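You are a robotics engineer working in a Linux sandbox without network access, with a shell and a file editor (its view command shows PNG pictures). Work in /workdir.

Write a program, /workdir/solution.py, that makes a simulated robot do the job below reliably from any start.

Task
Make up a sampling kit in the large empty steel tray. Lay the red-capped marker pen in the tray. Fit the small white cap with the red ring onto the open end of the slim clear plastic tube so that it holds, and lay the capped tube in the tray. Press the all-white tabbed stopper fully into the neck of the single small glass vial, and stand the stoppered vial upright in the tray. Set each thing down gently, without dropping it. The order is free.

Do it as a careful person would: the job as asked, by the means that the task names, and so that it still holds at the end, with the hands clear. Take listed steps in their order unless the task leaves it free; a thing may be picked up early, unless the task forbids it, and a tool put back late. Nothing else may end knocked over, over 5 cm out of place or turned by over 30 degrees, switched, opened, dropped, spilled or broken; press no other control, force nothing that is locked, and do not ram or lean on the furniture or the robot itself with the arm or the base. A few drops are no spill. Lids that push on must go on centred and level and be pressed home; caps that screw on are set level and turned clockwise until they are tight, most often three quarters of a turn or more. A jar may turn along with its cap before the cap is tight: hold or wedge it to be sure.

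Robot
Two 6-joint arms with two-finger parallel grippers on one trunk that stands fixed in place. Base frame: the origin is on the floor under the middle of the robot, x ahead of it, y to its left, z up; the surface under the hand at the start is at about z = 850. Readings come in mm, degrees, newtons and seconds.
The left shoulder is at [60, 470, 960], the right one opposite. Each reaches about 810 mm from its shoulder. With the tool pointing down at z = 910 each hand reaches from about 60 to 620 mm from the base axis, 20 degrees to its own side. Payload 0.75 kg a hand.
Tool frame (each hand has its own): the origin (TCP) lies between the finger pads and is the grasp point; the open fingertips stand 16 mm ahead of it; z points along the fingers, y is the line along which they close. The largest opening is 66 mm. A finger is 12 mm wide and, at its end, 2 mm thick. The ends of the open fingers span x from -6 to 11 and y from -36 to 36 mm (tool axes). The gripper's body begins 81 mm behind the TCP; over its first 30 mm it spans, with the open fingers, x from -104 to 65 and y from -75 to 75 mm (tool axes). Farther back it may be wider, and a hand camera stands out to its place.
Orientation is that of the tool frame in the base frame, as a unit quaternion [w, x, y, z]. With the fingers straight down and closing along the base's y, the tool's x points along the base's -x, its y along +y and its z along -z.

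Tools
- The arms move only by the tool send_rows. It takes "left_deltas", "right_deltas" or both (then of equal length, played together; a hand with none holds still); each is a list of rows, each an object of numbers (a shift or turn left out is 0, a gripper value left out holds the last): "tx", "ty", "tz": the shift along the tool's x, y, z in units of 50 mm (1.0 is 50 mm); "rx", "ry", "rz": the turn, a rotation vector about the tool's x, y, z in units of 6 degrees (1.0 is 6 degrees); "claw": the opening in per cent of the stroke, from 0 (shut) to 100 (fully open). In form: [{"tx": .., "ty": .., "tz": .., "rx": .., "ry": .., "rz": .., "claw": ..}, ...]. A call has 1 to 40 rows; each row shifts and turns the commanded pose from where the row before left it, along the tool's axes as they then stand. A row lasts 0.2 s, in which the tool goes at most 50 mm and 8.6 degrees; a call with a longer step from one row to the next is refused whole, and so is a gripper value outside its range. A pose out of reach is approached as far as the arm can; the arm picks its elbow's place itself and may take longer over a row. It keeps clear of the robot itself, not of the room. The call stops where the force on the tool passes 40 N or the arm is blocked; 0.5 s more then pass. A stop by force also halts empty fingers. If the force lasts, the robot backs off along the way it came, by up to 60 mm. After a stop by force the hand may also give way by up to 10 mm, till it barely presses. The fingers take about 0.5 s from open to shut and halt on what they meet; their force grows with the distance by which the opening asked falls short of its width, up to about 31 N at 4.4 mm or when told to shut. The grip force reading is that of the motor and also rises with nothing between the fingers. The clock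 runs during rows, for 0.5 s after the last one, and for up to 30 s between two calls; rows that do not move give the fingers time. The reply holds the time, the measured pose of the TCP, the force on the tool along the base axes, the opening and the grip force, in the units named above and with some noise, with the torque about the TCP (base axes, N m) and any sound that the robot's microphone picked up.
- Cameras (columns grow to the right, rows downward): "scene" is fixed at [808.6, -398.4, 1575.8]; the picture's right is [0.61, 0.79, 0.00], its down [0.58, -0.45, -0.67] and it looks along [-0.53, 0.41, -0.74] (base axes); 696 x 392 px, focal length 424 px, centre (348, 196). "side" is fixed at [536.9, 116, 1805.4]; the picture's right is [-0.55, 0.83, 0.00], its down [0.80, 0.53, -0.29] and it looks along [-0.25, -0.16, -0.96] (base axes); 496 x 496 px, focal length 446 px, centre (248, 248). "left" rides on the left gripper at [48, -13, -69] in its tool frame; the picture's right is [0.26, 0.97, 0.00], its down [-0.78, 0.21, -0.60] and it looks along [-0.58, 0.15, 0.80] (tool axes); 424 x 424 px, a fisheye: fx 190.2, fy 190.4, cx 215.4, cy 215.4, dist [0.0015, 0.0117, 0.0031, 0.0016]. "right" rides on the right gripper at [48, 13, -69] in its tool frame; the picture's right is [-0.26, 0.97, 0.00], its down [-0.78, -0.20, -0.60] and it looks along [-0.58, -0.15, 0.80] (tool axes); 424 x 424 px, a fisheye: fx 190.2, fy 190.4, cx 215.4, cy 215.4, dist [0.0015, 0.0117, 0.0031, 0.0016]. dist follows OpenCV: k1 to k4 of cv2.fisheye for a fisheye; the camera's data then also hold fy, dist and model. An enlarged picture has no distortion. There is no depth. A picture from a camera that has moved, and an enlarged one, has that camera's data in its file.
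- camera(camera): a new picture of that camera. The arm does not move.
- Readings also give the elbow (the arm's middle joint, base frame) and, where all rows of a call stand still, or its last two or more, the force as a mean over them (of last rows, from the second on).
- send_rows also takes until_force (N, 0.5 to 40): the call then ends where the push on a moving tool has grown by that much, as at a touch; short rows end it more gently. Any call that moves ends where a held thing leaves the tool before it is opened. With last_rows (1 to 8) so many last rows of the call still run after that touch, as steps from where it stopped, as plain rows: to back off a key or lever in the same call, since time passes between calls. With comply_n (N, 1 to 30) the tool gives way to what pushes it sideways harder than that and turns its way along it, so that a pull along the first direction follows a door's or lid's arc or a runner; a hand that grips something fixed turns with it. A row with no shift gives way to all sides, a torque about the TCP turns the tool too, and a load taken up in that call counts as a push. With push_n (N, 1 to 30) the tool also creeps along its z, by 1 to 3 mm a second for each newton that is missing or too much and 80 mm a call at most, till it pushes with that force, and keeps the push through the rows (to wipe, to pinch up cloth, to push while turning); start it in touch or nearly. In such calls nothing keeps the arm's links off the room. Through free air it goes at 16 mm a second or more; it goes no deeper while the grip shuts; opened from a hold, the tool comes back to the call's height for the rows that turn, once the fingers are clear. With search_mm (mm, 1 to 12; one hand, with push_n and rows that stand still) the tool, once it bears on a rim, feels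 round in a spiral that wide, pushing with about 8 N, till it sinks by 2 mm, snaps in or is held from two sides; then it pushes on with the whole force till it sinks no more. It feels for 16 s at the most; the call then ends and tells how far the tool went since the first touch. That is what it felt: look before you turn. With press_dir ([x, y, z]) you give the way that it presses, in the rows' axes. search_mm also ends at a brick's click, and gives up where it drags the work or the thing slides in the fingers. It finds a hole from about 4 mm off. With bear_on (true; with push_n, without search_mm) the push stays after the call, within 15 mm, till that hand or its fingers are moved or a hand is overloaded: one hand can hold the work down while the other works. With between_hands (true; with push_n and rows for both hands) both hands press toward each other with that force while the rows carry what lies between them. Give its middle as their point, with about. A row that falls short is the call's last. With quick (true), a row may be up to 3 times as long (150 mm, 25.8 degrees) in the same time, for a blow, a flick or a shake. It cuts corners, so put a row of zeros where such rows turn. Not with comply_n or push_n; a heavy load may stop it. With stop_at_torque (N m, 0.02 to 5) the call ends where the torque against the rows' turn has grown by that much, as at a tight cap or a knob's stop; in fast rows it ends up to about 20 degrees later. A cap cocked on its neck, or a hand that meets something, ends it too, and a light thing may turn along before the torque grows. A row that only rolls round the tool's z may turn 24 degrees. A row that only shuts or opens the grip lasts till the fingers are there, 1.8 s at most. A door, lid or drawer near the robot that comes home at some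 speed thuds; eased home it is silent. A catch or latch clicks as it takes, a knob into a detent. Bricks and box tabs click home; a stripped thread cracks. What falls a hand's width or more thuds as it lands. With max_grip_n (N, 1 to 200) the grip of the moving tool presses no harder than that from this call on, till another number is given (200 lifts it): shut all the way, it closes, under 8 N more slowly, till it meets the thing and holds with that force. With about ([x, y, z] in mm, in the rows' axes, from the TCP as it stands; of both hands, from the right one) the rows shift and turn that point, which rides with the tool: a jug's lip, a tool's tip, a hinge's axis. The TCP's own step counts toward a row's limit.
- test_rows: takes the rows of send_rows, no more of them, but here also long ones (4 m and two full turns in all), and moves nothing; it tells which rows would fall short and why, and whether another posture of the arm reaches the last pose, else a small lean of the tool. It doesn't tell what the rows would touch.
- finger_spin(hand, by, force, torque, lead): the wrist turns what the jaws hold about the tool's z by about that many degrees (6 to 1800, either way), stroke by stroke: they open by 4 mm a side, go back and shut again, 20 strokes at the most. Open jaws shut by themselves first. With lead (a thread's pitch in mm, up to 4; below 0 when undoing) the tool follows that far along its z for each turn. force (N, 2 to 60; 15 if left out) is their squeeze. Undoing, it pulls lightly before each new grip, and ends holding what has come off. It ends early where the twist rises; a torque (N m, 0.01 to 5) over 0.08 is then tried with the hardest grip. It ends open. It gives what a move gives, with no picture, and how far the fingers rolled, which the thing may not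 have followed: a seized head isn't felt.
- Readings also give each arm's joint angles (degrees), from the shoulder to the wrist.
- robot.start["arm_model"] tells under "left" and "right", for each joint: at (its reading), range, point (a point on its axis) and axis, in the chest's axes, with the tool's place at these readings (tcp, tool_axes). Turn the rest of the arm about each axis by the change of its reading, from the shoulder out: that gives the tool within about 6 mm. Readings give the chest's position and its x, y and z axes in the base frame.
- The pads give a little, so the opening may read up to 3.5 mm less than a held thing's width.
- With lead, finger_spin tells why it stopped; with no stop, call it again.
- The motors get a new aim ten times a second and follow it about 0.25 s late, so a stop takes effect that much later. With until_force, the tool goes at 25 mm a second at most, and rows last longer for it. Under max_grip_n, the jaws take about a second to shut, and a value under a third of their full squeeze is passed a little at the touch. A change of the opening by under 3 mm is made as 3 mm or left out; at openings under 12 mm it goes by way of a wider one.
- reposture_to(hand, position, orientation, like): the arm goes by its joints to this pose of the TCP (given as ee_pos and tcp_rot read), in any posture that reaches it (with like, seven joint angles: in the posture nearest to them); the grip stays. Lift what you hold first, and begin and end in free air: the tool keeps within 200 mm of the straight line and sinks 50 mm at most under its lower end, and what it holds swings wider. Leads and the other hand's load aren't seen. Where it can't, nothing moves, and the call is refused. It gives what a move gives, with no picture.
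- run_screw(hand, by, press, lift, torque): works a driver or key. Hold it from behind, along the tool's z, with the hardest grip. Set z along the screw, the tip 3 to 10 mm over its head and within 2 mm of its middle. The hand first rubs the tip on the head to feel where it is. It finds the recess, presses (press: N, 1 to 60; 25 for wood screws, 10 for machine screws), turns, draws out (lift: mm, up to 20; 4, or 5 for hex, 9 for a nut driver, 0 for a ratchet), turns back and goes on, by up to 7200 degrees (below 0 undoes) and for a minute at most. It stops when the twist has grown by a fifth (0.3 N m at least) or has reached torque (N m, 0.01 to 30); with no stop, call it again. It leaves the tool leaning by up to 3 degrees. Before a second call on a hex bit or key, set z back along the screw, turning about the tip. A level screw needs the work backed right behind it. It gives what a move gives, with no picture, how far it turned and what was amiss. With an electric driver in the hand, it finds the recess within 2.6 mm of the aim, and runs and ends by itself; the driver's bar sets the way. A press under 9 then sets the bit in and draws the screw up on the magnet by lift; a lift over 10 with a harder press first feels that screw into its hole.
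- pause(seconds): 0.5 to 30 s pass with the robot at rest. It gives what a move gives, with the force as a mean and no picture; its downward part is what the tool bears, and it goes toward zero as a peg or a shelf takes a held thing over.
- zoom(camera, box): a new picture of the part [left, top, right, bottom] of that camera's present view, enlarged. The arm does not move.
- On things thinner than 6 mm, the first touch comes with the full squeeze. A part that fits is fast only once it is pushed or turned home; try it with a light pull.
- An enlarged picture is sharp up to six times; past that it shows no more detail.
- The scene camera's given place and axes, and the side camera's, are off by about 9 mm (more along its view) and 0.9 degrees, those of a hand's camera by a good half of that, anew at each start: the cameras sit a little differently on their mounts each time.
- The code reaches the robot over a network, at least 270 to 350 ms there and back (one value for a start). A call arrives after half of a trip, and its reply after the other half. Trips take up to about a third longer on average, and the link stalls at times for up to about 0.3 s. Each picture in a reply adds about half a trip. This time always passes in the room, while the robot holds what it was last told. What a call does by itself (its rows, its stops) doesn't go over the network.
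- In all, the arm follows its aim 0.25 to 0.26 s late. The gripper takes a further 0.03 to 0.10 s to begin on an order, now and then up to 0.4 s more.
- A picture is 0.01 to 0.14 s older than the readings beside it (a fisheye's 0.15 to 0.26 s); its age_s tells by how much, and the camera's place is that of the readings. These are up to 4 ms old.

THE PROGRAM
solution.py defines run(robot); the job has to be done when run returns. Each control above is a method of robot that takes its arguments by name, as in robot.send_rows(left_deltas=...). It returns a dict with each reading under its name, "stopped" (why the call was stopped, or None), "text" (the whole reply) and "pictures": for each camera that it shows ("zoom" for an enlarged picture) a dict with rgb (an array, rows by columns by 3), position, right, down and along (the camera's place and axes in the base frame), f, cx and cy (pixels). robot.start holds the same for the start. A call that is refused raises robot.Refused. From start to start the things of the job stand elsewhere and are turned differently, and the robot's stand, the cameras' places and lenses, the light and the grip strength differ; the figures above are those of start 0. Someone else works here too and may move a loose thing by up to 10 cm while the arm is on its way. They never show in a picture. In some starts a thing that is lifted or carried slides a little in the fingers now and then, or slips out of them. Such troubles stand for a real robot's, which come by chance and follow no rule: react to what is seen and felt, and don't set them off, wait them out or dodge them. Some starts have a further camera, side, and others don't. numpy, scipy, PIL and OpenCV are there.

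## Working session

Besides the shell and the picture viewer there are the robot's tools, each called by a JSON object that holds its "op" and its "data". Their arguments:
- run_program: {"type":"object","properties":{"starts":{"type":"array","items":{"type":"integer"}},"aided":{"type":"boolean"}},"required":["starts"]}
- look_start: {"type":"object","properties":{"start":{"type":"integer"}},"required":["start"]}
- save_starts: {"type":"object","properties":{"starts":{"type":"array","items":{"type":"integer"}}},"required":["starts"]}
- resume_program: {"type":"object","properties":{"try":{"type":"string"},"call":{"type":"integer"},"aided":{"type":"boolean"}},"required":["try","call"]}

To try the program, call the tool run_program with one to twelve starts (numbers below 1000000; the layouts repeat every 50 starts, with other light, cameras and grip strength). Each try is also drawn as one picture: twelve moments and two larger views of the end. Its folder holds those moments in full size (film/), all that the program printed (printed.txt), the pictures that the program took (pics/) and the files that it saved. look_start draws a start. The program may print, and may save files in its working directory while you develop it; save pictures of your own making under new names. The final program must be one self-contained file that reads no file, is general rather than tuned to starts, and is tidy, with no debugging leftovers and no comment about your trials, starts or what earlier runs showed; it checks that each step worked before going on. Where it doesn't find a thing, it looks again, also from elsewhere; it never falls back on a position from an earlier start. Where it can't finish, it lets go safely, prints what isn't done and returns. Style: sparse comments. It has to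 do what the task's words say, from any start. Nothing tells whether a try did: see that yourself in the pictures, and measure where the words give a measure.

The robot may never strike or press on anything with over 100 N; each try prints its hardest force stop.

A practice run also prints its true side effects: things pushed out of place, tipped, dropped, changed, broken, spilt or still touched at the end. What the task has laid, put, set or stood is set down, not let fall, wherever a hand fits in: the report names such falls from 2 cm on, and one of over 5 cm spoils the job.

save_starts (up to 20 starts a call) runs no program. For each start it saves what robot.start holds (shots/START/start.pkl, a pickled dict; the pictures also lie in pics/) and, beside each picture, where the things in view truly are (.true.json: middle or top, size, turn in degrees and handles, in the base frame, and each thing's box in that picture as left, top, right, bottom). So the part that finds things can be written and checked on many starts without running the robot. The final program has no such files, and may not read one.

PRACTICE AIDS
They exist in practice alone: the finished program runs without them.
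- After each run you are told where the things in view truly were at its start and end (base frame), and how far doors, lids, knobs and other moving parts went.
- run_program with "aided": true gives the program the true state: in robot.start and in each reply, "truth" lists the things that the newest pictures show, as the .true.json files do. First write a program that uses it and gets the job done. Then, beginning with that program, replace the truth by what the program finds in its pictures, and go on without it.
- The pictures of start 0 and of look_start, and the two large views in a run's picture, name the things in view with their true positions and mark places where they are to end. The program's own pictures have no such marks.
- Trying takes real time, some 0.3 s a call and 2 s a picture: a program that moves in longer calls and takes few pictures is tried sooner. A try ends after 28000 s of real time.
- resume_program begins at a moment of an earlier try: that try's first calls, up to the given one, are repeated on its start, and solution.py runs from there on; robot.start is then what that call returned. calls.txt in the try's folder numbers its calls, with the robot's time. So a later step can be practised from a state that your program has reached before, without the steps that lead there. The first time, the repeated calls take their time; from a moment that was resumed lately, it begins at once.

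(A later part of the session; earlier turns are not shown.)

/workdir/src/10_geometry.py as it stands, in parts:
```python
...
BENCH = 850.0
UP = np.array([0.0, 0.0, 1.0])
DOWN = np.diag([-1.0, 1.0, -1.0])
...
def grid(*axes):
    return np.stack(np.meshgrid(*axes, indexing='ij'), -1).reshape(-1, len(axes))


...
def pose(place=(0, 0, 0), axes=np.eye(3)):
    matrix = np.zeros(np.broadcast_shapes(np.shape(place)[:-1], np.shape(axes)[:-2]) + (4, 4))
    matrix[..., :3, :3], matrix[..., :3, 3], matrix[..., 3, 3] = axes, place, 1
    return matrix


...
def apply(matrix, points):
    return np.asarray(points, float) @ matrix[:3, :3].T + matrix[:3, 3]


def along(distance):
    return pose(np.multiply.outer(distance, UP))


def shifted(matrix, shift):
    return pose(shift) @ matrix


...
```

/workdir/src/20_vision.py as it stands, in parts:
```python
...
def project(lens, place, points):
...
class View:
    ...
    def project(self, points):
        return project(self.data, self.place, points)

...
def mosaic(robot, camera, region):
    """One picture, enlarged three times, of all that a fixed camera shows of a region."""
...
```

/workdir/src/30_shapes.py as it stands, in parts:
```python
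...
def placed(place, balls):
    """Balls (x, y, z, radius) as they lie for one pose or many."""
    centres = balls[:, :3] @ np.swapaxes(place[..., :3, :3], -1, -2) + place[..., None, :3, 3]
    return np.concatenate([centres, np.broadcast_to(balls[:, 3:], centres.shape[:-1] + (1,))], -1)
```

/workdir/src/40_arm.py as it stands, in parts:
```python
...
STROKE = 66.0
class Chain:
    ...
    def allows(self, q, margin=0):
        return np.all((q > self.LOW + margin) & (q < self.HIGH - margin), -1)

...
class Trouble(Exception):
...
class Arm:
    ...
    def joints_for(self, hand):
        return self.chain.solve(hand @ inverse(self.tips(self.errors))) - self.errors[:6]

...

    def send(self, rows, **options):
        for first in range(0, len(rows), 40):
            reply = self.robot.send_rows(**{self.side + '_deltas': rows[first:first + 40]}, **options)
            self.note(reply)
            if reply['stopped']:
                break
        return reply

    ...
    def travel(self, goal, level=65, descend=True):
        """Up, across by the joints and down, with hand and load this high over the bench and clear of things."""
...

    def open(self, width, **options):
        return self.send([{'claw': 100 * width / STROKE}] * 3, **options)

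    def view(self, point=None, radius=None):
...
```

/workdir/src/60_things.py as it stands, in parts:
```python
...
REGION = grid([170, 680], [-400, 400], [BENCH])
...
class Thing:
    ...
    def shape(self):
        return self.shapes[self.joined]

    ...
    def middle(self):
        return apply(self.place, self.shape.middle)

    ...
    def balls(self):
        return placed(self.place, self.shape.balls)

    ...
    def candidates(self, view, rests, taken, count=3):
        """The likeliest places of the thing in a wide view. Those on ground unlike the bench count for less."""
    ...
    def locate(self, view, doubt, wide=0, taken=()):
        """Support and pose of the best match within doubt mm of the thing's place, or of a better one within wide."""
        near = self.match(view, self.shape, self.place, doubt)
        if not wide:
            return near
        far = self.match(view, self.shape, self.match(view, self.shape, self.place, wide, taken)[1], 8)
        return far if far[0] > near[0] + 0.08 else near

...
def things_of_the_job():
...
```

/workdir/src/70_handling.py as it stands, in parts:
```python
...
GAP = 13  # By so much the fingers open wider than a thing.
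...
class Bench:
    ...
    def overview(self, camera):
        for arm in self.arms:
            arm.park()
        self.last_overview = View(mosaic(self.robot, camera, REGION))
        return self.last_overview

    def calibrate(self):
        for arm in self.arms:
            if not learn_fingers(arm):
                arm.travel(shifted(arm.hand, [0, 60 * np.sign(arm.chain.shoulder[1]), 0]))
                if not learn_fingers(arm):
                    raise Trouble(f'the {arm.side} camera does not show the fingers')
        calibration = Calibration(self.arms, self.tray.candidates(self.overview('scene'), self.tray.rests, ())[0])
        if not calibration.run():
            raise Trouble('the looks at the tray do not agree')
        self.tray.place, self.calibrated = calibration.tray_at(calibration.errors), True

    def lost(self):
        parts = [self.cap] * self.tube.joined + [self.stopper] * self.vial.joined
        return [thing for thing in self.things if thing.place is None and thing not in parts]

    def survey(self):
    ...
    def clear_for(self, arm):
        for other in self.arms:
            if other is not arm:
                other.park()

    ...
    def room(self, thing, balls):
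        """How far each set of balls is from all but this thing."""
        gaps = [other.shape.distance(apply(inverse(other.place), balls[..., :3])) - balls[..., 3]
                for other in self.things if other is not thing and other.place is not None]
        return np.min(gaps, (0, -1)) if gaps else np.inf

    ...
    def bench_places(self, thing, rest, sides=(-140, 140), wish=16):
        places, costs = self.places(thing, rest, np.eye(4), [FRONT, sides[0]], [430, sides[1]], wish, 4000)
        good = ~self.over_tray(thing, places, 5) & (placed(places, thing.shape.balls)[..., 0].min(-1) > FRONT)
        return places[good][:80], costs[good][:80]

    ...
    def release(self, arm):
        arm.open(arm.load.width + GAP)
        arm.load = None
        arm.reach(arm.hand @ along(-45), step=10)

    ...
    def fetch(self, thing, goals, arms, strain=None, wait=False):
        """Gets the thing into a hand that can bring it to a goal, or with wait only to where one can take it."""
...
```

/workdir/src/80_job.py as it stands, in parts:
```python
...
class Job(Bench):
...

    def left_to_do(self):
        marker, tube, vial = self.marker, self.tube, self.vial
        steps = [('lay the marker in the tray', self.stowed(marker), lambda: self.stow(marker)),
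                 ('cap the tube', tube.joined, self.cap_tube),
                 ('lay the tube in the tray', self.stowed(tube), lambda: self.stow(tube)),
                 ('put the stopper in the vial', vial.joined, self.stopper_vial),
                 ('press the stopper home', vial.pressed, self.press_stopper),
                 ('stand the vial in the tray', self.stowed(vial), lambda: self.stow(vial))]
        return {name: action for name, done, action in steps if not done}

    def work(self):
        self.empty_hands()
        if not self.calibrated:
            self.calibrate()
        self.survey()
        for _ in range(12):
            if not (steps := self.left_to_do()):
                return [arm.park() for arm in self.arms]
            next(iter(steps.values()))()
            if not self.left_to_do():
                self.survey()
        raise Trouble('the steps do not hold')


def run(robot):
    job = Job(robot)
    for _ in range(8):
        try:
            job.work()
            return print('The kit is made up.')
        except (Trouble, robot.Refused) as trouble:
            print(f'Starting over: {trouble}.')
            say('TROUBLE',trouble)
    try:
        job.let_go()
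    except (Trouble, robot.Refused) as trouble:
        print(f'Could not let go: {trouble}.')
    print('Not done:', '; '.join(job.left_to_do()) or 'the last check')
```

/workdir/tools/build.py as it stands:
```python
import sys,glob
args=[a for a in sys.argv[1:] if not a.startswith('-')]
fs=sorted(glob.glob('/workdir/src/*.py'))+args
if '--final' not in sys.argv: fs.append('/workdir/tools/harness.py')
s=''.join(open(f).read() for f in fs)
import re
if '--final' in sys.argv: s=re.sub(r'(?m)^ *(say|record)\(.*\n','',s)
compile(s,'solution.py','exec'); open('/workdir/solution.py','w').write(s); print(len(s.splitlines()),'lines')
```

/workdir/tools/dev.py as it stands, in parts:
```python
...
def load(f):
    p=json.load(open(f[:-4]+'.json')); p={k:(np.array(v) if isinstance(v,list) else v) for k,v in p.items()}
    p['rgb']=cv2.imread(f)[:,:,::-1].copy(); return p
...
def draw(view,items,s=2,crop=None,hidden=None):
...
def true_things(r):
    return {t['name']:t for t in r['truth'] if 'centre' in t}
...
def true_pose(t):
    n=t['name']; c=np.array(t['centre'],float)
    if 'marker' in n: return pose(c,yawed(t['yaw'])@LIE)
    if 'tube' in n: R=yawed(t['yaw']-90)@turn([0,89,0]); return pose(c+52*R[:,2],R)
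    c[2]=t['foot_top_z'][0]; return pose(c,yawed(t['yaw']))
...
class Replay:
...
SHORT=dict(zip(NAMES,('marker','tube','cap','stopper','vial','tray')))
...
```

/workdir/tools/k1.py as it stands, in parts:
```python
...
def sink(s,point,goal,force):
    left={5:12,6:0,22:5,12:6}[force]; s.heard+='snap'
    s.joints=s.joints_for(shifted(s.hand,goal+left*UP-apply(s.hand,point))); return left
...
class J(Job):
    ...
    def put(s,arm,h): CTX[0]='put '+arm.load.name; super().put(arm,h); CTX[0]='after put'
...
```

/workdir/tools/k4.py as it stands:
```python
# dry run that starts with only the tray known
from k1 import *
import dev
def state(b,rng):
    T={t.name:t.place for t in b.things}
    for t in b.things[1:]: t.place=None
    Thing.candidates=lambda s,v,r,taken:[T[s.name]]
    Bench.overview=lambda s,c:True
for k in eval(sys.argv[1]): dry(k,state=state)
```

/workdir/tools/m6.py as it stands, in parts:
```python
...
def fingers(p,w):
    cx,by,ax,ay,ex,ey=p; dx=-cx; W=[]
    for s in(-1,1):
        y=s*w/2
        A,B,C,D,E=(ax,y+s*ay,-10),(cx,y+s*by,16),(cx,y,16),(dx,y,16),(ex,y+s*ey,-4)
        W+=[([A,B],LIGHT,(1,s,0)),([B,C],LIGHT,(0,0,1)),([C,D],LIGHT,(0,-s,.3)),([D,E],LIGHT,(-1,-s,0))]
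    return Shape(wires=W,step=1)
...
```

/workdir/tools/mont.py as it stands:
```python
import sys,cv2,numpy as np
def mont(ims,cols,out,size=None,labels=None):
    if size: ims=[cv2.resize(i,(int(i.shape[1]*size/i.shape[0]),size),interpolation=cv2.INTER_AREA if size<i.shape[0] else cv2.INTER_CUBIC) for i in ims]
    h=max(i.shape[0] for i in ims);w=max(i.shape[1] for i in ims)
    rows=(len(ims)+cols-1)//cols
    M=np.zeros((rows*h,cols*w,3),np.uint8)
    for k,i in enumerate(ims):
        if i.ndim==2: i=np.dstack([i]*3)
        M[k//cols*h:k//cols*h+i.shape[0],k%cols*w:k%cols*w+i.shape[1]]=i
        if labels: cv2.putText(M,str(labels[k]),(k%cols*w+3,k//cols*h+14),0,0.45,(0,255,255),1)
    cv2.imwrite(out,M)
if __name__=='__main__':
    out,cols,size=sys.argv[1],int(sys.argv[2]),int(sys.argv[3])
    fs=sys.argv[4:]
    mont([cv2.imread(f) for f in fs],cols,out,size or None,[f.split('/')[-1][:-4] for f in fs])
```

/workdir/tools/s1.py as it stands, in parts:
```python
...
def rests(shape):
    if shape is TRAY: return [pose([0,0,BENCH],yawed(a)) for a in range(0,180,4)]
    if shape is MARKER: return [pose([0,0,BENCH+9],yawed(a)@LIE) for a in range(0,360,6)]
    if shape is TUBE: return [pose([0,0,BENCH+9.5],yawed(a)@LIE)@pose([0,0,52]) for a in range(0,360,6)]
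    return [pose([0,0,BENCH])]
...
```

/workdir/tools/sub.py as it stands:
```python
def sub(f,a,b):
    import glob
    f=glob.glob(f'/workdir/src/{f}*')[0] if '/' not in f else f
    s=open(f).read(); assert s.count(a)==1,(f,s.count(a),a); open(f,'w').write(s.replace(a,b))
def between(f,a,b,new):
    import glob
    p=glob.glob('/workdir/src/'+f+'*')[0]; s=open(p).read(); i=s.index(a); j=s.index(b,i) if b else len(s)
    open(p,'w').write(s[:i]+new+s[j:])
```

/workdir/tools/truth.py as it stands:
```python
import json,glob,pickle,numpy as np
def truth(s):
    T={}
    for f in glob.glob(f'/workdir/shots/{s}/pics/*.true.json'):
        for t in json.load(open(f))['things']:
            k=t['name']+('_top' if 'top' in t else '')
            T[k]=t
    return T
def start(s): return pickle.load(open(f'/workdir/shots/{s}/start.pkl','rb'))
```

```bash
cd /workdir; ls runs | tail -12; python3 tools/d.py 035_start25 035_start26 035_start27 | cut -c1-200; cat tools/k1.py
```

```text
033_start18
033_start19
033_start20
034_start16
035_start16
035_start21
035_start22
035_start23
035_start24
035_start25
035_start26
035_start27
== 035_start25
#50 t181 cal True 14 max 6.4
#84 t285 ['lay the marker in th #99 t324 plan marker inf left False -> [505. -82. 852.] tilt 0 True
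#99 t324 TROUBLE no way to move the marker
#101 t330 plan marker inf left False -> [ 367. -177.  851.] tilt 0 True
#101 t330 TROUBLE no way to move the marker
#103 t334 plan marker inf left False -> [ 409. -188.  851.] tilt 0 True
#103 t334 TROUBLE no way to move the marker
#105 t337 plan marker inf left False -> [ 409. -133.  851.] tilt 0 True
#105 t337 TROUBLE no way to move the marker
#107 t341 plan marker inf left False -> [ 399. -229.  851.] tilt 0 True
#107 t341 TROUBLE no way to move the marker
#109 t344 plan marker inf left False -> [ 361. -128.  851.] tilt 0 True
#109 t344 TROUBLE no way to move the marker
#111 t348 plan marker inf left False -> [372. -89. 851.] tilt 0 True
#111 t348 TROUBLE no way to move the marker
#113 t352 plan marker inf left False -> [406.  12. 851.] tilt 0 True
#113 t352 TROUBLE no way to move the marker
#133 t396 end; cpu 80
== 035_start26
#46 t153 cal True 14 max 4.4
#80 t263 ['lay the marker in th #122 t358 ['cap the tube'] #146 t423 meeting left [297.52 -59.81 954. ] tilt 75 cam down [-46. 55. 63. -79. 74. 116.] [ 59. 35. 61. 3. 83. -38.]
#199 sink r 6 left -0.3 n 15
#209 t550 SOUND snap
#218 t567 STOP stopped in row 4 (right hand): the force on the tool passed its limit at 40 N (the readings are from after the stop); the commanded pose is now the measured one
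#218 t567 TROUBLE the right arm pushed too hard
#221 t572 SOUND pop
#315 t779 meeting left [309.78 -76.33 954. ] tilt 74 cam down [-46. 57. 59. -80. 71. 114.] [ 56. 33. 64. 4. 82. -44.]
#370 t892 SOUND snap
#371 sink r 6 left -0.2 n 23
#393 sink r 22 left 5.7 n 22
#397 t945 ['lay the tube in the  #431 t1014 ['put the stopper in t #470 sink r 6 left -0.1 n 18
#473 t1101 JOINED vial True
#473 t1101 ['press the stopper ho #499 sink r 12 left 5.2 n 18
#500 t1153 ['stand the vial in th #582 t1317 [] #600 t1360 end; cpu 159
== 035_start27
#50 t182 cal True 14 max 2.4
#73 t260 look r vial (48) 0.22 moved [-2.5 -8.3 -0.3] err [64.4 42. 0.1] tilt 0.1/0
#74 t260 look r vial (rec:.17:.23) 0.17 moved [-0. -0. 0.1] err [64.4 42. 0.3] tilt 0.1/0
#79 t274 look l vial (48) 0.44 moved [-26. -14.3 1. ] err [-21.9 508.3 -9. ] tilt 90.7/0
#80 t274 look l vial (rec:.41:.37) 0.41 moved [ 0.2 -0. -0.2] err [-21.7 508.3 -9.1] tilt 90.3/0
#85 t288 look r vial (48) 0.34 moved [-21. 4.8 -0.2] err [ 77.6 -63. 0.2] tilt 0.3/0
#86 t288 look r vial (rec:.29:.31) 0.29 moved [-0.6 -0.6 1.2] err [ 77.1 -63.7 1.5] tilt 0.1/0
#89 t297 look r vial (48) 0.50 moved [-69.2 -0.9 3. ] err [-1.4 39. -7. ] tilt 89.9/0
#90 t297 look r vial (rec:.39:.28) 0.39 moved [-13.1 -1. -0.4] err [-14.5 38. -7.5] tilt 89.8/0
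#95 t312 look l vial (48) 0.34 moved [ 8.5 26. -1.6] err [ 40.8 531.2 -1.2] tilt 0.2/0
#96 t312 look l vial (rec:.28:.32) 0.28 moved [1.6 0.9 0.9] err [ 42.4 532.1 -0.3] tilt 0.1/0
#101 t327 look r vial (48) 0.38 moved [-57.8 -19.8 0.9] err [-2.8 38.4 -9.1] tilt 90.1/0
#102 t327 look r vial (rec:.31:.31) 0.31 moved [ 0.5 -0.3 -0.4] err [-2.3 38.1 -9.5] tilt 90.0/0
#124 t396 ['lay the marker in th #137 t426 plan marker inf left False -> [ 512. -179.  853.] tilt 15 True
#137 t426 TROUBLE no way to move the marker
#139 t433 plan marker inf left False -> [403.  21. 852.] tilt 15 True
#139 t433 TROUBLE no way to move the marker
#141 t437 plan marker inf left False -> [438. 238. 852.] tilt 15 True
#141 t437 TROUBLE no way to move the marker
#143 t440 plan marker inf left False -> [329. 235. 852.] tilt 15 True
#143 t440 TROUBLE no way to move the marker
#145 t444 plan marker inf left False -> [ 345. -331.  852.] tilt 15 True
#145 t444 TROUBLE no way to move the marker
#147 t448 plan marker inf left False -> [457. 135. 852.] tilt 15 True
#147 t448 TROUBLE no way to move the marker
#149 t452 plan marker inf left False -> [341. 119. 852.] tilt 15 True
#149 t452 TROUBLE no way to move the marker
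#151 t456 plan marker inf left False -> [454. 253. 852.] tilt 15 True
#151 t456 TROUBLE no way to move the marker
#189 t533 end; cpu 119
# kinematic dry run of the job planner
from dev import *
import truth as TR, collections
def say(*a): pass
def record(*a,**k): pass
class R:
    def __init__(s,start): s.start=start
    class Refused(Exception): pass
LOGS=[]; JOB=[None]; MING=collections.defaultdict(lambda:99); CTX=['']
def follow(s,path):
    path=np.array(path); b=JOB[0]
    if not s.chain.allows(path,-3).all(): LOGS.append('LIMIT %s %s %s'%(CTX[0],s.side,path[~s.chain.allows(path,-3)][0].round()))
    full=np.vstack([s.joints,path])
    if abs(np.diff(full,axis=0)).max()>40: LOGS.append('JUMP %s %s'%(CTX[0],abs(np.diff(full,axis=0)).max(0).round()))
    H=s.hand_at(path); B=placed(H,hand_balls(s.width)); parts=[('hand',B)]
    if s.load: parts.append(('load',placed(H@s.held,s.load.shape.balls)))
    for n,B in parts:
        for t in b.things:
            if t.place is not None and not (n=='load' and t is b.vial and s.load is b.stopper) and not (t is b.vial and n=='hand' and s.width<12):
                g=(t.shape.distance(apply(inverse(t.place),B[...,:3]))-B[...,3]).min()
                if g<1: LOGS.append('HIT %s %s %s %s %.1f'%(CTX[0],n,s.load and s.load.name,t.name,g))
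        if n=='hand' and (B[...,2]-B[...,3]).min()<BENCH-1: LOGS.append('BENCH %s %.1f'%(CTX[0],(B[...,2]-B[...,3]).min()))
        o=[a for a in b.arms if a is not s][0]; O=placed(o.hand,hand_balls(o.width))
        g=(np.linalg.norm(B[:,:,None,:3]-O[:,:3],axis=-1)-B[:,:,None,3]-O[:,3]).min()
        if g<3: LOGS.append('HANDS %s %s %.1f'%(CTX[0],n,g))
        if n=='hand' and ((B[...,0]+B[...,3]>680)&(B[...,2]<BENCH+200)).any(): LOGS.append('FAR %s %.0f'%(CTX[0],(B[...,0]+B[...,3]).max()))
        if n=='load': MING['high '+s.load.name]=min(MING['high '+s.load.name],-((B[...,2]-B[...,3]).min(1).max()-BENCH))
    s.joints=path[-1]
def opn(s,w,**k):
    b=JOB[0]
    s.width=w or min((t for t in b.things[1:] if t.place is not None),key=lambda t:t.shape.distance(apply(inverse(t.place),s.hand[:3,3]))).width
def sink(s,point,goal,force):
    left={5:12,6:0,22:5,12:6}[force]; s.heard+='snap'
    s.joints=s.joints_for(shifted(s.hand,goal+left*UP-apply(s.hand,point))); return left
Arm.follow=follow; Arm.open=opn; Arm.sink=sink; Arm.send=lambda *a,**k:None; Arm.view=lambda *a,**k:True
Thing.locate=lambda s,*a:(1,shifted(s.grounded(s.place),RANDOM.normal(0,[0.01,0.01,1.]))) if s.rests else (1,s.place)
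def rec(s,v,n):
    b=JOB[0]
    if s is b.vial and CTX[0]=='after take stopper' and b.stopper.place is None: s.joined=True
    return True
Thing.recognise=rec
import dev
dev.find_tab=lambda v,p:p@pose(axes=yawed(TABYAW[0])) if JOB[0].vial.joined else p
TABYAW=[0]
class J(Job):
    def see_held(s,arm): return True
    def take(s,arm,t,g): LOGS.append('%s:%s'%(arm.side[0],t.name)); CTX[0]='take '+t.name; super().take(arm,t,g); CTX[0]='after take '+t.name
    def put(s,arm,h): CTX[0]='put '+arm.load.name; super().put(arm,h); CTX[0]='after put'
    def plan(s,*a,**k):
        r=super().plan(*a,**k)
        if r[2] is None and r[4]: LOGS.append('%.0f'%r[0])
        return r
    def meeting(s,*a): r=super().meeting(*a); CTX[0]='meet'; return r
def dry(k,move=False,seed=0,state=None):
    st=TR.start(k); T=TR.truth(k); b=JOB[0]=J(R(st)); LOGS.clear(); MING.clear(); t0=time.time(); rng=np.random.default_rng(k+seed*100)
    for t in b.things: t.place=true_pose(T[[n for n in SHORT if SHORT[n]==t.name][0]])
    for a in b.arms: a.errors=rng.normal(0,Arm.DOUBT*.8)
    TABYAW[0]=rng.uniform(0,360)
    if move:
        t=b.things[rng.integers(1,6)]
        for _ in range(100):
            a=rng.uniform(0,6.28); p=shifted(t.place,rng.uniform(50,100)*np.array([np.cos(a),np.sin(a),0]))
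            B=placed(p,t.shape.balls)
            if b.room(t,B)>10 and not b.over_tray(t,p,5) and B[:,0].min()>200 and B[:,0].max()<600: t.place=p; LOGS.append('moved %s %s'%(t.name,t.middle[:2].round())); break
    if state: state(b,rng)
    b.calibrated=True
    try: b.work(); res='ok'
    except Trouble as t: res='TROUBLE %s'%t
    out=[x for i,x in enumerate(LOGS) if not i or x!=LOGS[i-1] or x[1:2]==':']
    print(k,res,'%.0fs'%(time.time()-t0),' '.join(out),'| high',{n[5:]:round(-v) for n,v in MING.items()},flush=True)
if __name__=='__main__':
    for k in eval(sys.argv[1]): dry(k,len(sys.argv)>2,int(sys.argv[2]) if len(sys.argv)>2 else 0)
```

```bash
cd /workdir/tools; cat > t32.py <<'E'
import pickle,glob,sys,numpy as np
for run in sorted(glob.glob('/workdir/runs/03[35]_*')):
    try: E=pickle.load(open(run+'/extra.pkl','rb')); L=pickle.load(open(run+'/log.pkl','rb'))
    except Exception as e: continue
    for i,l in enumerate(L):
        if 'snap' in str(l[2].get('heard','')):
            S=[e for e in E if e['kind']=='sink' and i-7<=e['call']<=i+17]
            print(run[14:],i,' '.join('%s%.1f/%.0f/%.0f'%('*'*(e['call']==i),-e['miss'][2],e['push'],e['force'][2]) for e in S))
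E
python3 t32.py
```

```text
033_start10 213 4.5/0/-1 4.6/1/-3 4.4/2/5 4.2/3/2 4.2/4/1 4.1/5/3 3.9/6/6 *3.3/6/7 3.2/7/15 3.2/9/10 3.2/11/19 3.1/11/13 2.7/13/22 2.2/16/29 2.3/17/22 2.2/18/26 1.3/0/28 1.2/0/18 1.1/0/24 0.8/0/29 0.7/0/26 -2.1/0/26
033_start15 230 6.6/0/3 6.7/0/-3 6.6/0/3 6.0/2/1 5.6/3/9 4.8/0/4 4.7/1/10 *3.8/0/3 3.7/1/8 3.5/3/21 3.5/4/21 3.5/5/16 3.6/7/13 3.7/8/20 3.5/10/26 3.3/12/25 2.5/13/27 2.0/14/21 1.8/16/25 1.3/16/26 0.5/17/25 -0.9/16/26
033_start16 231 9.7/3/6 9.6/5/15 9.5/7/14 9.5/8/11 9.3/10/20 8.9/12/20 8.5/13/27 *2.0/0/15 2.1/0/6 2.1/0/9 2.0/0/16 1.9/0/22 1.9/1/17 1.8/3/20 1.8/3/15 1.6/3/21 1.5/4/20 1.6/5/17 1.4/6/26 1.7/8/26 1.4/10/31 0.9/12/29 0.5/13/31
033_start17 306 6.2/0/7 6.0/0/4 5.8/0/2 5.7/0/6 5.5/2/2 5.2/3/8 5.0/5/6 *4.5/6/11 4.1/7/11 4.1/8/9 4.0/10/17 4.0/11/13 3.9/12/19 4.0/14/13 3.9/15/23 3.8/17/20 3.7/18/27 3.4/20/31
033_start18 226 5.7/0/8 5.6/1/0 5.5/3/1 5.3/4/-2 5.2/5/6 5.0/6/9 4.9/7/8 *3.9/7/10 3.9/9/11 3.9/10/16 3.8/12/23 3.8/13/22 3.8/15/17 3.7/16/25 3.7/18/21 3.6/20/26 3.6/21/21 3.6/22/25
033_start19 341 5.9/0/2 6.1/0/-4 5.9/0/0 5.7/0/4 5.5/0/8 5.5/1/2 5.4/2/6 *4.2/0/14 4.2/0/8 4.2/1/4 4.1/2/12 4.1/3/12 4.1/4/13 4.2/5/15 4.1/7/16 4.0/8/17 3.9/9/26 3.7/12/27 3.5/13/27 3.6/13/28 3.4/15/32
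033_start20 444 6.8/1/-1 6.6/2/2 6.1/3/4 5.2/0/10 5.1/1/4 5.0/2/5 4.9/3/9 *4.0/0/11 4.1/1/7 4.1/2/16 4.0/4/16 3.8/5/18 3.8/7/15 3.8/9/21 3.7/11/23 3.6/12/27 3.3/14/31 2.8/15/29 2.6/17/28 1.6/17/30 1.4/18/26 1.3/19/23 1.1/20/29 1.2/21/25 1.0/22/29
035_start16 255 6.4/0/3 6.3/0/-2 6.2/0/0 5.5/0/-2 5.4/0/-3 5.2/0/-1 5.1/1/9 *4.2/0/14 4.2/2/6 4.1/3/18 4.1/4/22 4.1/6/14 4.1/8/26 4.0/9/24 3.7/13/32 18.9/0/-0
035_start21 217 8.0/1/-2 7.4/2/4 6.6/0/5 6.5/1/5 6.5/2/-2 6.4/3/3 6.3/4/9 *5.1/6/10 5.1/7/14 5.1/9/11 5.1/10/12 5.1/10/9 5.1/12/12 4.9/12/22 4.8/14/19 3.4/15/28 3.0/16/18 2.9/18/19 2.5/19/19 2.1/20/23 0.4/21/25 -0.4/21/28
035_start22 280 7.7/0/1 7.6/0/-1 6.8/0/7 6.6/0/4 6.6/1/3 6.4/3/9 6.3/4/7 *5.5/0/11 5.5/1/7 5.5/2/8 5.4/4/20 5.4/6/17 5.3/8/27 5.3/9/24 5.0/11/30 5.1/13/17 5.0/14/24 4.8/15/24 4.6/16/25 3.6/16/20 3.2/17/30 1.6/18/24 -0.6/17/27
035_start23 255 6.8/0/0 6.5/0/5 5.1/0/-2 4.9/0/3 4.7/1/11 4.7/3/8 4.7/4/9 *4.0/5/11 4.0/7/17 4.0/9/12 4.0/10/20 4.0/12/17 4.0/13/24 4.0/15/23 4.0/17/21 4.0/18/27 3.8/20/29 3.7/22/32
035_start26 209 7.2/0/0 7.0/0/-0 6.5/0/-3 6.3/0/-2 6.2/0/5 6.1/1/5 5.9/2/7 *4.8/0/13 4.9/1/8 4.8/1/14 4.8/3/16 4.7/4/16 4.7/5/25 4.6/7/24 4.6/9/23 4.5/10/28
035_start26 370 6.0/5/13 1.0/3/7 0.8/4/4 0.7/5/7 0.7/5/6 0.5/6/8 0.6/6/9 *-0.2/5/12 6.6/0/-8 7.3/0/-9 8.1/0/1 8.1/0/0 7.9/0/5 7.4/0/5 7.1/0/3 6.9/0/-0 6.6/1/3 6.2/2/3 6.1/4/14 6.1/5/8 6.1/6/8 6.0/7/22 6.0/9/22 5.8/11/26 6.0/13/27
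```

```bash
cd /workdir; cp -r src /tmp/src_bak6; python3 - <<'E'
import sys; sys.path.insert(0,'tools')
from sub import sub, between
sub('40',"self.errors, self.load, self.held, self.beside, self.heard = np.zeros(12), None, None, np.zeros((1, 4)), ''",
 "self.errors, self.load, self.held, self.beside, self.snapped = np.zeros(12), None, None, np.zeros((1, 4)), False")
sub('40',"self.heard += str(reply.get('heard', ''))","self.snapped |= 'snap' in str(reply.get('heard'))")
sub('40','''        """Lowers a point of the hand to the goal, or till it pushes with this force. Gives the height left.
''','''        """Lowers a point of the hand to the goal, to a push of this force, or just past a snap. Gives the height left.
''')
sub('40',"bend, free, last = self.joints[2], None, apply(self.hand, point)","bend, free, last, past_snap = self.joints[2], None, apply(self.hand, point), 0")
sub('40',"push, miss, last = max(lead - (free or 0), 0), goal - here, here","push, miss, last, past_snap = max(lead - (free or 0), 0), goal - here, here, past_snap + self.snapped")
sub('40',"if miss[2] > -0.3 or push > force or self.force[2] > 31:","if miss[2] > -0.3 or push > force or self.force[2] > 31 or past_snap > 2:")
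sub('40',"""                raise Trouble(f'the {self.side} arm pushed too hard')
""","""                return apply(self.hand, point)[2] - goal[2]
""")
sub('40',"""        gaps = [648 - balls[..., 0] + (BENCH + 130 - balls[..., 2]).clip(0), 3 * (balls[..., 2] - BENCH - balls[..., 3])]
""","""        gaps = [648 - balls[..., 0] + (BENCH + 130 - balls[..., 2]).clip(0)]
""")
sub('40',"""        gap = (np.min(gaps, 0) - 8 * (balls[..., 3] > 1)).min(1)
""","""        gap, low = np.min([np.min(gaps, 0), 3 * (balls[..., 2] - BENCH - balls[..., 3])] - 8 * (balls[..., 3] > 1), 2)
""")
sub('40',"q[:, 3] / 150, q[:, 5] / 250, (11 - gap).clip(0) / 4]","q[:, 3] / 150, q[:, 5] / 250, (11 - np.minimum(gap, low)).clip(0) / 4]")
sub('40',"""        free = (gap > 3) & self.chain.allows(self.joints_for(shifted(hands @ along(-45), 20 * UP)))
""","""        free = (gap > 3) & (low > (-12 if self.load else 3))
        free &= self.chain.allows(self.joints_for(shifted(hands @ along(-45), 20 * UP)))
""")
sub('70',"""        arm.open(arm.load.width + GAP)
        arm.load = None
""","""        arm.open(arm.load.width + GAP)
        arm.load, arm.snapped = None, False
""")
sub('80',"if arm.sink(arm.held[:3, 3], aim, 6) < 3:","if arm.sink(arm.held[:3, 3], aim, 6) < 3 or arm.snapped:")
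sub('80',"        fitter.heard = ''\n","")
sub('80',"if 'snap' in fitter.heard:","if fitter.snapped:")
E
grep -n "snapped\|heard" src/* tools/k*.py
```

```text
src/40_arm.py:64:        self.errors, self.load, self.held, self.beside, self.snapped = np.zeros(12), None, None, np.zeros((1, 4)), False
src/40_arm.py:72:        self.snapped |= 'snap' in str(reply.get('heard'))
src/40_arm.py:149:            push, miss, last, past_snap = max(lead - (free or 0), 0), goal - here, here, past_snap + self.snapped
src/70_handling.py:236:        arm.load, arm.snapped = None, False
src/80_job.py:43:            if arm.sink(arm.held[:3, 3], aim, 6) < 3 or arm.snapped:
src/80_job.py:94:            if fitter.snapped:
tools/k1.py:33:    left={5:12,6:0,22:5,12:6}[force]; s.heard+='snap'
```

```bash
cd /workdir; python3 - <<'E'
import sys; sys.path.insert(0,'tools')
from sub import sub, between
sub('70',"arm.load, arm.snapped = None, False","arm.load = None")
sub('40',"""    def open(self, width, **options):
        return self.send([{'claw': 100 * width / STROKE}] * 3, **options)
""","""    def open(self, width):
        self.send([{'claw': 100 * width / STROKE}] * 3)
        self.snapped = False
""")
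sub('40',"def send(self, rows, **options):","def send(self, rows):")
sub('40',"rows[first:first + 40]}, **options)","rows[first:first + 40]})")
between('80',"        for arm in self.arms:\n            if arm.load:\n                self.put(*self.fetch(arm.load","    def left_to_do",'''        for arm in self.arms:
            if thing := arm.load:
                try:
                    self.put(*self.fetch(thing, self.bench_places(thing, thing.rests[0], (-340, 250), 130), [arm]))
                except Trouble:
                    self.let_go(arm)

    def let_go(self, arm):
        """Lowers the load, if there is one, as it hangs onto a free spot, and opens the fingers."""
        if arm.load:
            balls = placed(pose(axes=DOWN) @ arm.held, arm.load.shape.balls)
            height = BENCH + 10 - min(0, *(balls[:, 2] - balls[:, 3]))
            spots = grid([330, 380], np.sign(arm.chain.shoulder[1]) * np.arange(60, 330, 30), [height])
            spot = spots[np.argmax(self.room(arm.load, placed(pose(spots), balls)))]
            self.clear_for(arm)
            arm.travel(pose(spot, DOWN), 30)
            arm.sink(np.zeros(3), spot - 40 * UP, 5)
            self.release(arm)

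''')
sub('80',"""        job.let_go()
""","""        for arm in job.arms:
            job.let_go(arm)
""")
sub('80',"for _ in range(8):\n        try:","for _ in range(12):\n        try:")
sub('/workdir/tools/k1.py',"s.heard+='snap'","s.snapped=force==22")
sub('/workdir/tools/k1.py',"    b=JOB[0]\n    s.width=w or","    b=JOB[0]; s.snapped=False\n    s.width=w or")
E
grep -n "options" src/40*; python3 tools/build.py; cd tools; cat dev.py | head -60; cat t31.py; (python3 k1.py "range(20,30)" > /tmp/k1.txt 2>&1 &); python3 k4.py "[22,23,24,27]"; cat /tmp/k1.txt
```

```text
1538 lines
import sys,glob,json,pickle,time; sys.path.insert(0,'/workdir/tools')
import os
for _f in sorted(glob.glob('/workdir/src/*.py')): exec(compile(open(_f).read(),_f,'exec'),globals())
from mont import mont
np.set_printoptions(precision=2,suppress=True,linewidth=200)
def load(f):
    p=json.load(open(f[:-4]+'.json')); p={k:(np.array(v) if isinstance(v,list) else v) for k,v in p.items()}
    p['rgb']=cv2.imread(f)[:,:,::-1].copy(); return p
def stretch(im):
    lo,hi=np.percentile(im,[0.5,99.8]); return np.clip((im.astype(float)-lo)/(hi-lo)*255,0,255).astype(np.uint8)
def draw(view,items,s=2,crop=None,hidden=None):
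    im=cv2.resize(stretch(view.data['rgb'][:,:,::-1]),None,fx=s,fy=s,interpolation=cv2.INTER_CUBIC); allp=[]
    for k,(shape,place) in enumerate(items):
        px=outline(view,shape,place)[1]; allp.append(px)
        for p in px:
            if abs(p).max()<5000: cv2.circle(im,tuple(int(round(x*16)) for x in ((p+.5)*s-.5)),18,[(0,255,0),(0,255,255),(255,0,255),(255,255,0)][k%4],-1,cv2.LINE_AA,4)
    if crop is not None:
        p=np.vstack(allp)*s; c=(p.min(0)+p.max(0))/2; w=(p.max(0)-p.min(0)).max()/2*(1+crop)
        im=cv2.getRectSubPix(im,(int(2*w),int(2*w)),tuple(c))
    return im
def true_things(r):
    return {t['name']:t for t in r['truth'] if 'centre' in t}
LIE=turn([0,90,0])
def true_pose(t):
    n=t['name']; c=np.array(t['centre'],float)
    if 'marker' in n: return pose(c,yawed(t['yaw'])@LIE)
    if 'tube' in n: R=yawed(t['yaw']-90)@turn([0,89,0]); return pose(c+52*R[:,2],R)
    c[2]=t['foot_top_z'][0]; return pose(c,yawed(t['yaw']))
NAMES={'marker pen':MARKER,'plastic reservoir tube':TUBE,'red-ringed cap':CAP,'white tabbed stopper':STOPPER,'empty glass vial':VIAL,'steel instrument tray':TRAY}
def quat_R(q): return Rotation.from_quat([q[1],q[2],q[3],q[0]]).as_matrix()
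def run_pics(run):
    "(log index, file) for each picture"
    L=pickle.load(open(f'{run}/log.pkl','rb')); fs=sorted((f for f in glob.glob(f'{run}/pics/*.png') if not os.path.basename(f).startswith('000')),key=lambda f:int(os.path.basename(f).split('_')[0]))
    idx=[i for i,l in enumerate(L) if i and l[2]['pics']]
    fs=fs[len(fs)-len(idx):]
    return L,list(zip(idx,fs))
class Replay:
    "serves the scene tiles of a run"
    def __init__(s,run,first=0):
        L,P=run_pics(run); s.L=L
        s.tiles=[f for i,f in P if i>=first and L[i][0]=='zoom' and L[i][1]['camera']=='scene']
        s.start={'pictures':{'scene':load(f'{run}/pics/000_scene.png')}}; s.k=0
    def zoom(s,**k):
        s.k+=1; return {'pictures':{'zoom':load(s.tiles[s.k-1])}}
SHORT=dict(zip(NAMES,('marker','tube','cap','stopper','vial','tray')))
def extras(runs,kind,name=None):
    for run in runs:
        L,P=run_pics(run); P=dict(P)
        for e in pickle.load(open(run+'/extra.pkl','rb')):
            if e['kind']==kind and name in (None,e.get('name')):
                e['run']=run; e['file']=P.get(e['call']); yield e
def view_of(e,file=None):
    pic=load(file or e['file']); eye=e['mount'][:3,3]; back=inverse(e['hand']); w=e['width']
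    if e['kind']=='held': return View(pic,e['mount'],lambda p:behind_fingers(p,eye,w+2))
    return View(pic,e['hand']@e['mount'],lambda p:behind_fingers(apply(back,p),eye,w))
from dev import *
from multiprocessing import Pool
def one(run):
    r=Replay(run); v=View(mosaic(r,'scene',REGION))
    T=true_things(r.L[0][2]); th=things_of_the_job()
    try:
        for t in th: t.place=true_pose(T[[n for n in SHORT if SHORT[n]==t.name][0]])
    except KeyError: return []
    spots=v.project(grid(range(260,560,20),range(-300,300,20),[BENCH])); spots=spots[v.holds(spots)]
    ground=np.median(v.sample(v.planes,spots[None])[0],0); out=[]; taken=[]
    for k,t in enumerate(th):
        if k>=3:
            row=[]
            for c in t.candidates(v,t.rests[:1],taken,10):
                true=np.linalg.norm(apply(c,t.shape.middle)-t.middle)<35
                B=placed(c,t.shape.balls); P=(B[:,None,:3]*[1,1,0]+BENCH*UP+(B[:,None,3:]+6)*SPINS[::3,:3,0]).reshape(-1,3)
                d=abs(v.sample(v.planes,v.project(P)[None])[0]-ground)
                row.append((true,np.percentile(d,75,axis=0)))
            out.append((run[8:],t.name,row))
        taken+=list(placed(t.locate(v,12,36)[1],t.shape.balls))
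    return out
runs={r.split('_')[-1]:r for r in sorted(glob.glob('../runs/03[0135]_start*')) if os.path.exists(r+'/log.pkl')}
with Pool(2) as P: R=[x for o in P.map(one,list(runs.values()),1) for x in o]
pickle.dump(R,open('/tmp/cands.pkl','wb'))
for n in ('vial','stopper','tube'):
    Q=[r for r in R if r[1]==n]
    print(n,'true max',np.max([d for _,_,row in Q for t,d in row if t],0))
    for lim in ([9,9,9],[0.8,0.08,9],[0.6,0.06,9]):
        print(lim,[([t for t,d in row if (d<lim).all()]+[1]).index(1) if any(t for t,d in row) else -1 for _,_,row in Q])
22 ok 22s LIMIT  left [-61.  43.  29.  -0. 108. -61.] l:marker r:marker 0 r:cap 0 l:tube 1 r:tube 0 r:stopper 0 r:vial 0 | high {'marker': 37, 'cap': 153, 'tube': 40, 'stopper': 70, 'vial': 38}
23 ok 10s l:marker 0 r:cap 0 l:tube 1 r:stopper 0 r:vial 1 | high {'marker': 36, 'cap': 168, 'tube': 38, 'stopper': 70, 'vial': 40}
24 ok 17s l:marker r:marker 1 r:cap 0 l:tube 1 r:tube 0 r:stopper 0 r:vial 1 | high {'marker': 41, 'cap': 153, 'tube': 40, 'stopper': 71, 'vial': 37}
27 ok 18s l:marker r:marker 0 r:cap 0 l:tube 1 r:tube 0 r:stopper 0 r:vial 1 | high {'marker': 39, 'cap': 168, 'tube': 67, 'stopper': 68, 'vial': 38}
20 ok 14s l:marker r:marker 2 r:cap 0 l:tube 1 r:tube 3 r:stopper 0 r:vial 5 | high {'marker': 39, 'cap': 153, 'tube': 39, 'stopper': 70, 'vial': 37}
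21 ok 11s l:marker 2 r:cap 0 l:tube 1 3 r:stopper 0 r:vial 1 | high {'marker': 43, 'cap': 153, 'tube': 48, 'stopper': 69, 'vial': 36}
22 ok 22s LIMIT after put left [-61.  43.  29.  -0. 108. -61.] l:marker r:marker 1 r:cap 0 l:tube 1 r:tube 0 r:stopper 0 r:vial 1 | high {'marker': 38, 'cap': 153, 'tube': 45, 'stopper': 70, 'vial': 39}
23 ok 11s l:marker 0 r:cap 0 l:tube 1 2 r:stopper 0 r:vial l:vial 2 | high {'marker': 36, 'cap': 168, 'tube': 39, 'stopper': 69, 'vial': 39}
```

```bash
cd /workdir/tools; cat > t33.py <<'E'
from dev import *
from multiprocessing import Pool
def one(run):
    r=Replay(run); v=View(mosaic(r,'scene',REGION))
    T=true_things(r.L[0][2]); th=things_of_the_job()
    try:
        for t in th: t.place=true_pose(T[[n for n in SHORT if SHORT[n]==t.name][0]])
    except KeyError: return run,[]
    out=[]; taken=[]
    for k,t in enumerate(th):
        C=t.candidates(v,t.rests[:1],taken,8)
        tr=[np.linalg.norm(apply(c,t.shape.middle)-t.middle)<35 for c in C]
        out.append(tr.index(True) if any(tr) else -1)
        taken+=list(placed(t.locate(v,12,36)[1],t.shape.balls))
    return run,out,th[3].middle[:2].round(),'side' in r.L[0][2]['pics']
runs={int(r.split('start')[-1]):r for r in sorted(glob.glob('../runs/03[0135]_start*')) if os.path.exists(r+'/log.pkl')}
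with Pool(2) as P:
    for o in P.imap(one,[runs[k] for k in sorted(runs)],1): print(*o,flush=True)
E
timeout 560 python3 t33.py; cat /tmp/k1.txt | tail -6
```

```text
../runs/030_start5 [0, 1, 0, 0, 0, 0] [ 442. -228.] True
../runs/030_start6 [0, 0, 0, 0, 0, 0] [ 374. -156.] True
../runs/030_start7 [0, 0, 0, 0, 0, 0] [ 412. -277.] True
../runs/030_start8 [0, 0, 0, 0, 0, 1] [ 358. -181.] True
../runs/031_start9 [-1, 0, -1, 3, -1, -1] [339.   0.] True
../runs/033_start10 [0, 0, 0, 0, 0, 0] [ 264. -135.] True
../runs/031_start11 [0, 0, 0, 0, 0, 0] [ 433. -215.] True
../runs/031_start12 [0, 0, 0, 0, 0, 0] [ 350. -285.] True
../runs/031_start13 [0, 0, 0, 0, 0, 0] [ 397. -250.] True
../runs/031_start14 [0, 1, 0, 0, 0, 0] [ 451. -185.] True
../runs/033_start15 [0, 0, 0, 0, 0, 0] [ 313. -156.] True
../runs/035_start16 [0, 0, 0, 0, 0, 0] [ 487. -230.] True
../runs/033_start17 [0, -1, 0, 0, 0, -1] [ 343. -229.] True
../runs/033_start18 [0, 0, 0, 0, 0, 0] [ 255. -257.] True
../runs/033_start19 [0, 0, 0, 0, 0, 0] [ 381. -264.] True
../runs/033_start20 [0, 0, 0, -1, -1, 1] [ 506. -247.] True
24 ok 16s l:marker r:marker 1 r:cap 0 l:tube 1 r:tube 1 r:stopper 0 r:vial 1 | high {'marker': 37, 'cap': 168, 'tube': 39, 'stopper': 70, 'vial': 38}
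25 ok 30s r:marker 3 r:cap 0 l:tube 1 r:tube 3 r:stopper 0 r:vial 1 | high {'marker': 42, 'cap': 168, 'tube': 39, 'stopper': 71, 'vial': 36}
26 ok 23s l:marker 1 r:cap 0 l:tube 1 3 r:stopper LIMIT take stopper left [-45.  59.  32.   5.  80. 135.] 0 r:vial l:vial 2 | high {'marker': 38, 'cap': 153, 'tube': 38, 'stopper': 71, 'vial': 38}
27 ok 40s l:marker r:marker 0 r:cap 0 l:tube 1 r:tube 1 r:stopper 0 r:vial 1 | high {'marker': 37, 'cap': 168, 'tube': 68, 'stopper': 69, 'vial': 37}
28 ok 24s l:marker 4 r:cap LIMIT take cap left [ -36.   55.   31.   -5.   81. -156.] 0 l:tube 1 l:tube 2 r:stopper 0 r:vial 3 | high {'marker': 37, 'cap': 130, 'tube': 38, 'stopper': 70, 'vial': 42}
29 ok 26s l:marker 1 r:cap 0 l:tube 1 0 r:stopper 0 r:vial 1 | high {'marker': 37, 'cap': 153, 'tube': 43, 'stopper': 71, 'vial': 36}
```

```bash
cd /workdir; ps aux | grep -c "t33\|k1.py"; python3 tools/build.py; python3 tools/d.py 031_start9 033_start17 033_start20 | cut -c1-170 | head -70
```

```text
1
1538 lines
== 031_start9
#3 t2 fingers left 0.66 [ 3.66 2.66 -0.83]
#51 t207 cal True 14 max 2.2
#82 t319 look r tube (48) 0.48 moved [ 82.3 -18.2 1. ] err [ 362.3 -397.5 1.6] tilt 88.7/89
#83 t319 look r tube (rec:.33:.30) 0.33 moved [ 0.4 -0.3 -0.8] err [ 362.7 -397.8 0.9] tilt 89.0/89
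#89 t336 ['lay the marker in th #173 t521 ['cap the tube'] #198 t580 meeting left [ 344.1 -125.45 954. ] tilt 74 cam down [-52. 56. 63. -90. 49. 114.] [50. 30. 69. 0. 81.
#250 sink r 6 left 0.0 n 16
#262 t711 SOUND snap
#274 sink r 22 left 0.2 n 24
#278 t744 ['lay the tube in the  #353 t906 ['put the stopper in t #395 sink r 6 left 0.1 n 21
#397 t992 ['press the stopper ho #434 sink l 12 left 4.5 n 27
#435 t1070 ['stand the vial in th #479 t1165 [] #502 t1231 end; cpu 161
== 033_start17
#47 t168 cal True 14 max 1.6
#78 t276 look r tube (48) 0.53 moved [70.7 34. -1.6] err [-171.1 -280.9 -1. ] tilt 89.1/89
#79 t276 look r tube (rec:.46:.33) 0.46 moved [-8.6 -2. 5.6] err [-180.1 -283. 4.6] tilt 89.3/89
#82 t286 look r tube (48) 0.42 moved [ 44.5 -41.8 -1.2] err [ 283.8 -393.5 -0.6] tilt 89.0/89
#83 t286 look r tube (rec:.31:.32) 0.31 moved [-0. 0. -0.1] err [ 283.7 -393.5 -0.7] tilt 89.0/89
#86 t294 look r tube (48) 0.48 moved [ 59.7 -42.6 0.9] err [ 350.7 -396.5 1.5] tilt 88.6/89
#87 t294 look r tube (rec:.35:.34) 0.35 moved [-1.6 -1.4 -0.7] err [ 349.1 -397.8 0.8] tilt 88.9/89
#98 t327 look r tube (48) 0.56 moved [68.1 22.7 -0.6] err [-171.7 -295.5 -0. ] tilt 89.1/89
#99 t327 look r tube (rec:.42:.32) 0.42 moved [ 0.1 -0.2 0.2] err [-171.5 -295.7 0.2] tilt 89.0/89
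#102 t337 look r tube (48) 0.45 moved [ 45.8 -40. 4.6] err [ 285. -391.5 5.2] tilt 88.7/89
#103 t337 look r tube (rec:.37:.31) 0.37 moved [-2. 0.4 1.2] err [ 282.9 -391. 6.4] tilt 88.7/89
#106 t345 look r tube (48) 0.47 moved [ 60.9 -42.6 0.8] err [ 351.9 -396.5 1.4] tilt 88.8/89
#107 t345 look r tube (rec:.38:.31) 0.38 moved [ 8.2 -2.2 -2.3] err [ 360.1 -398.5 -0.8] tilt 89.2/89
#122 t380 ['lay the marker in th #213 t576 ['cap the tube'] #239 t635 meeting left [303.53 -73.5 954. ] tilt 74 cam down [ -85. 56. 62. 82. 72. -111.] [58. 33. 63. 1. 83.
#295 sink r 6 left 0.2 n 20
#306 t773 SOUND snap
#317 sink r 22 left 3.4 n 22
#321 t803 ['lay the tube in the  #398 t974 ['put the stopper in t #435 sink r 6 left -0.3 n 15
#437 t1048 ['press the stopper ho #462 sink r 12 left 6.6 n 17
#463 t1096 ['stand the vial in th #501 t1170 [] #519 t1215 end; cpu 195
== 033_start20
#49 t180 cal True 14 max 1.5
#80 t300 look r tube (48) 0.47 moved [-12.3 -30. 5. ] err [ 288. -385.4 5.6] tilt 88.7/89
#81 t300 look r tube (rec:.37:.32) 0.37 moved [ 1.5 -0.3 -0.6] err [ 289.5 -385.7 5. ] tilt 89.0/89
#87 t316 ['lay the marker in th #176 t515 ['cap the tube'] #202 t574 meeting left [295.75 -96.88 954. ] tilt 74 cam down [ -84. 56. 60. 79. 69. -111.] [ 58. 28. 71. -3. 8
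#258 sink r 6 left 4.5 n 17
#286 sink r 6 left 4.8 n 21
#313 sink r 6 left 4.2 n 19
#341 sink r 6 left 4.1 n 20
#370 sink r 6 left 4.1 n 22
#398 sink r 6 left 4.6 n 21
#425 sink r 6 left 0.2 n 20
#444 t1047 SOUND snap
#463 sink r 22 left 0.6 n 38
#467 t1094 ['lay the tube in the  #549 t1285 ['put the stopper in t #588 sink r 6 left -1.0 n 19
#590 t1367 ['press the stopper ho #628 sink r 12 left 5.0 n 28
#629 t1441 ['stand the vial in th #673 t1530 [] #698 t1609 end; cpu 190
```

```bash
cd /workdir/tools; cat > t34.py <<'E'
from dev import *
from multiprocessing import Pool
def one(name):
    run='../runs/'+name
    r=Replay(run); v=View(mosaic(r,'scene',REGION))
    T=true_things(r.L[0][2]); th=things_of_the_job()
    for t in th: t.place=true_pose(T[[n for n in SHORT if SHORT[n]==t.name][0]])
    im=draw(v,[(t.shape,t.place) for t in th],1)
    out=[]; taken=[]
    for k,t in enumerate(th):
        C=t.candidates(v,t.rests[:1],taken,5)
        d=[int(np.linalg.norm(apply(c,t.shape.middle)-t.middle)) for c in C]
        out.append((t.name,d))
        for i,c in enumerate(C[:3]):
            p=v.project(apply(c,t.shape.middle)); cv2.putText(im,t.name[:2]+str(i),tuple(int(x) for x in p),0,.7,(0,0,255),2)
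        taken+=list(placed(t.locate(v,12,36)[1],t.shape.balls))
    cv2.imwrite(f'/workdir/v/c_{name}.png',im)
    return name,out
with Pool(2) as P:
    for o in P.imap(one,sys.argv[1:],1): print(*o,flush=True)
E
time timeout 500 python3 t34.py 031_start9 033_start17 033_start20 035_start22 035_start23 035_start24 035_start27 035_start25
```

```text
031_start9 [('tray', [37, 51, 386, 49, 281]), ('marker', [33, 68, 66, 24, 605]), ('cap', [40, 140, 46, 466, 417]), ('vial', [39, 186, 386, 25, 375]), ('stopper', [43, 528, 568, 559, 504]), ('tube', [38, 481, 73, 327, 351])]
033_start17 [('tray', [23, 17, 65, 82, 166]), ('marker', [36, 37, 61, 110, 308]), ('cap', [27, 244, 155, 22, 236]), ('vial', [24, 82, 181, 501, 78]), ('stopper', [23, 265, 152, 185, 553]), ('tube', [432, 395, 415, 349, 433])]
033_start20 [('tray', [33, 15, 75, 24, 64]), ('marker', [20, 31, 675, 613, 233]), ('cap', [29, 258, 181, 245, 276]), ('vial', [38, 171, 72, 365, 531]), ('stopper', [39, 521, 211, 377, 178]), ('tube', [473, 25, 309, 394, 451])]
035_start22 [('tray', [17, 26, 143, 112, 53]), ('marker', [15, 23, 57, 416, 247]), ('cap', [16, 80, 219, 139, 459]), ('vial', [16, 191, 524, 499, 123]), ('stopper', [13, 525, 280, 149, 508]), ('tube', [15, 15, 294, 315, 485])]
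035_start23 [('tray', [9, 62, 27, 67, 82]), ('marker', [7, 44, 223, 26, 231]), ('cap', [10, 175, 235, 160, 424]), ('vial', [12, 152, 316, 222, 488]), ('stopper', [14, 566, 13, 563, 191]), ('tube', [7, 26, 349, 513, 69])]
035_start24 [('tray', [27, 74, 443, 187, 456]), ('marker', [57, 22, 174, 197, 70]), ('cap', [32, 188, 211, 174, 136]), ('vial', [31, 36, 624, 197, 307]), ('stopper', [35, 333, 356, 337, 204]), ('tube', [214, 11, 364, 29, 492])]
035_start27 [('tray', [15, 45, 10, 42, 474]), ('marker', [15, 49, 71, 289, 36]), ('cap', [9, 162, 121, 449, 69]), ('vial', [9, 130, 448, 346, 142]), ('stopper', [11, 247, 420, 336, 299]), ('tube', [7, 22, 62, 358, 280])]
035_start25 [('tray', [15, 68, 62, 367, 72]), ('marker', [16, 39, 458, 428, 466]), ('cap', [18, 276, 161, 118, 153]), ('vial', [15, 31, 115, 489, 294]), ('stopper', [16, 368, 260, 239, 271]), ('tube', [20, 18, 274, 535, 508])]
real	3m46.066s
user	7m24.043s
sys	0m3.097s
```

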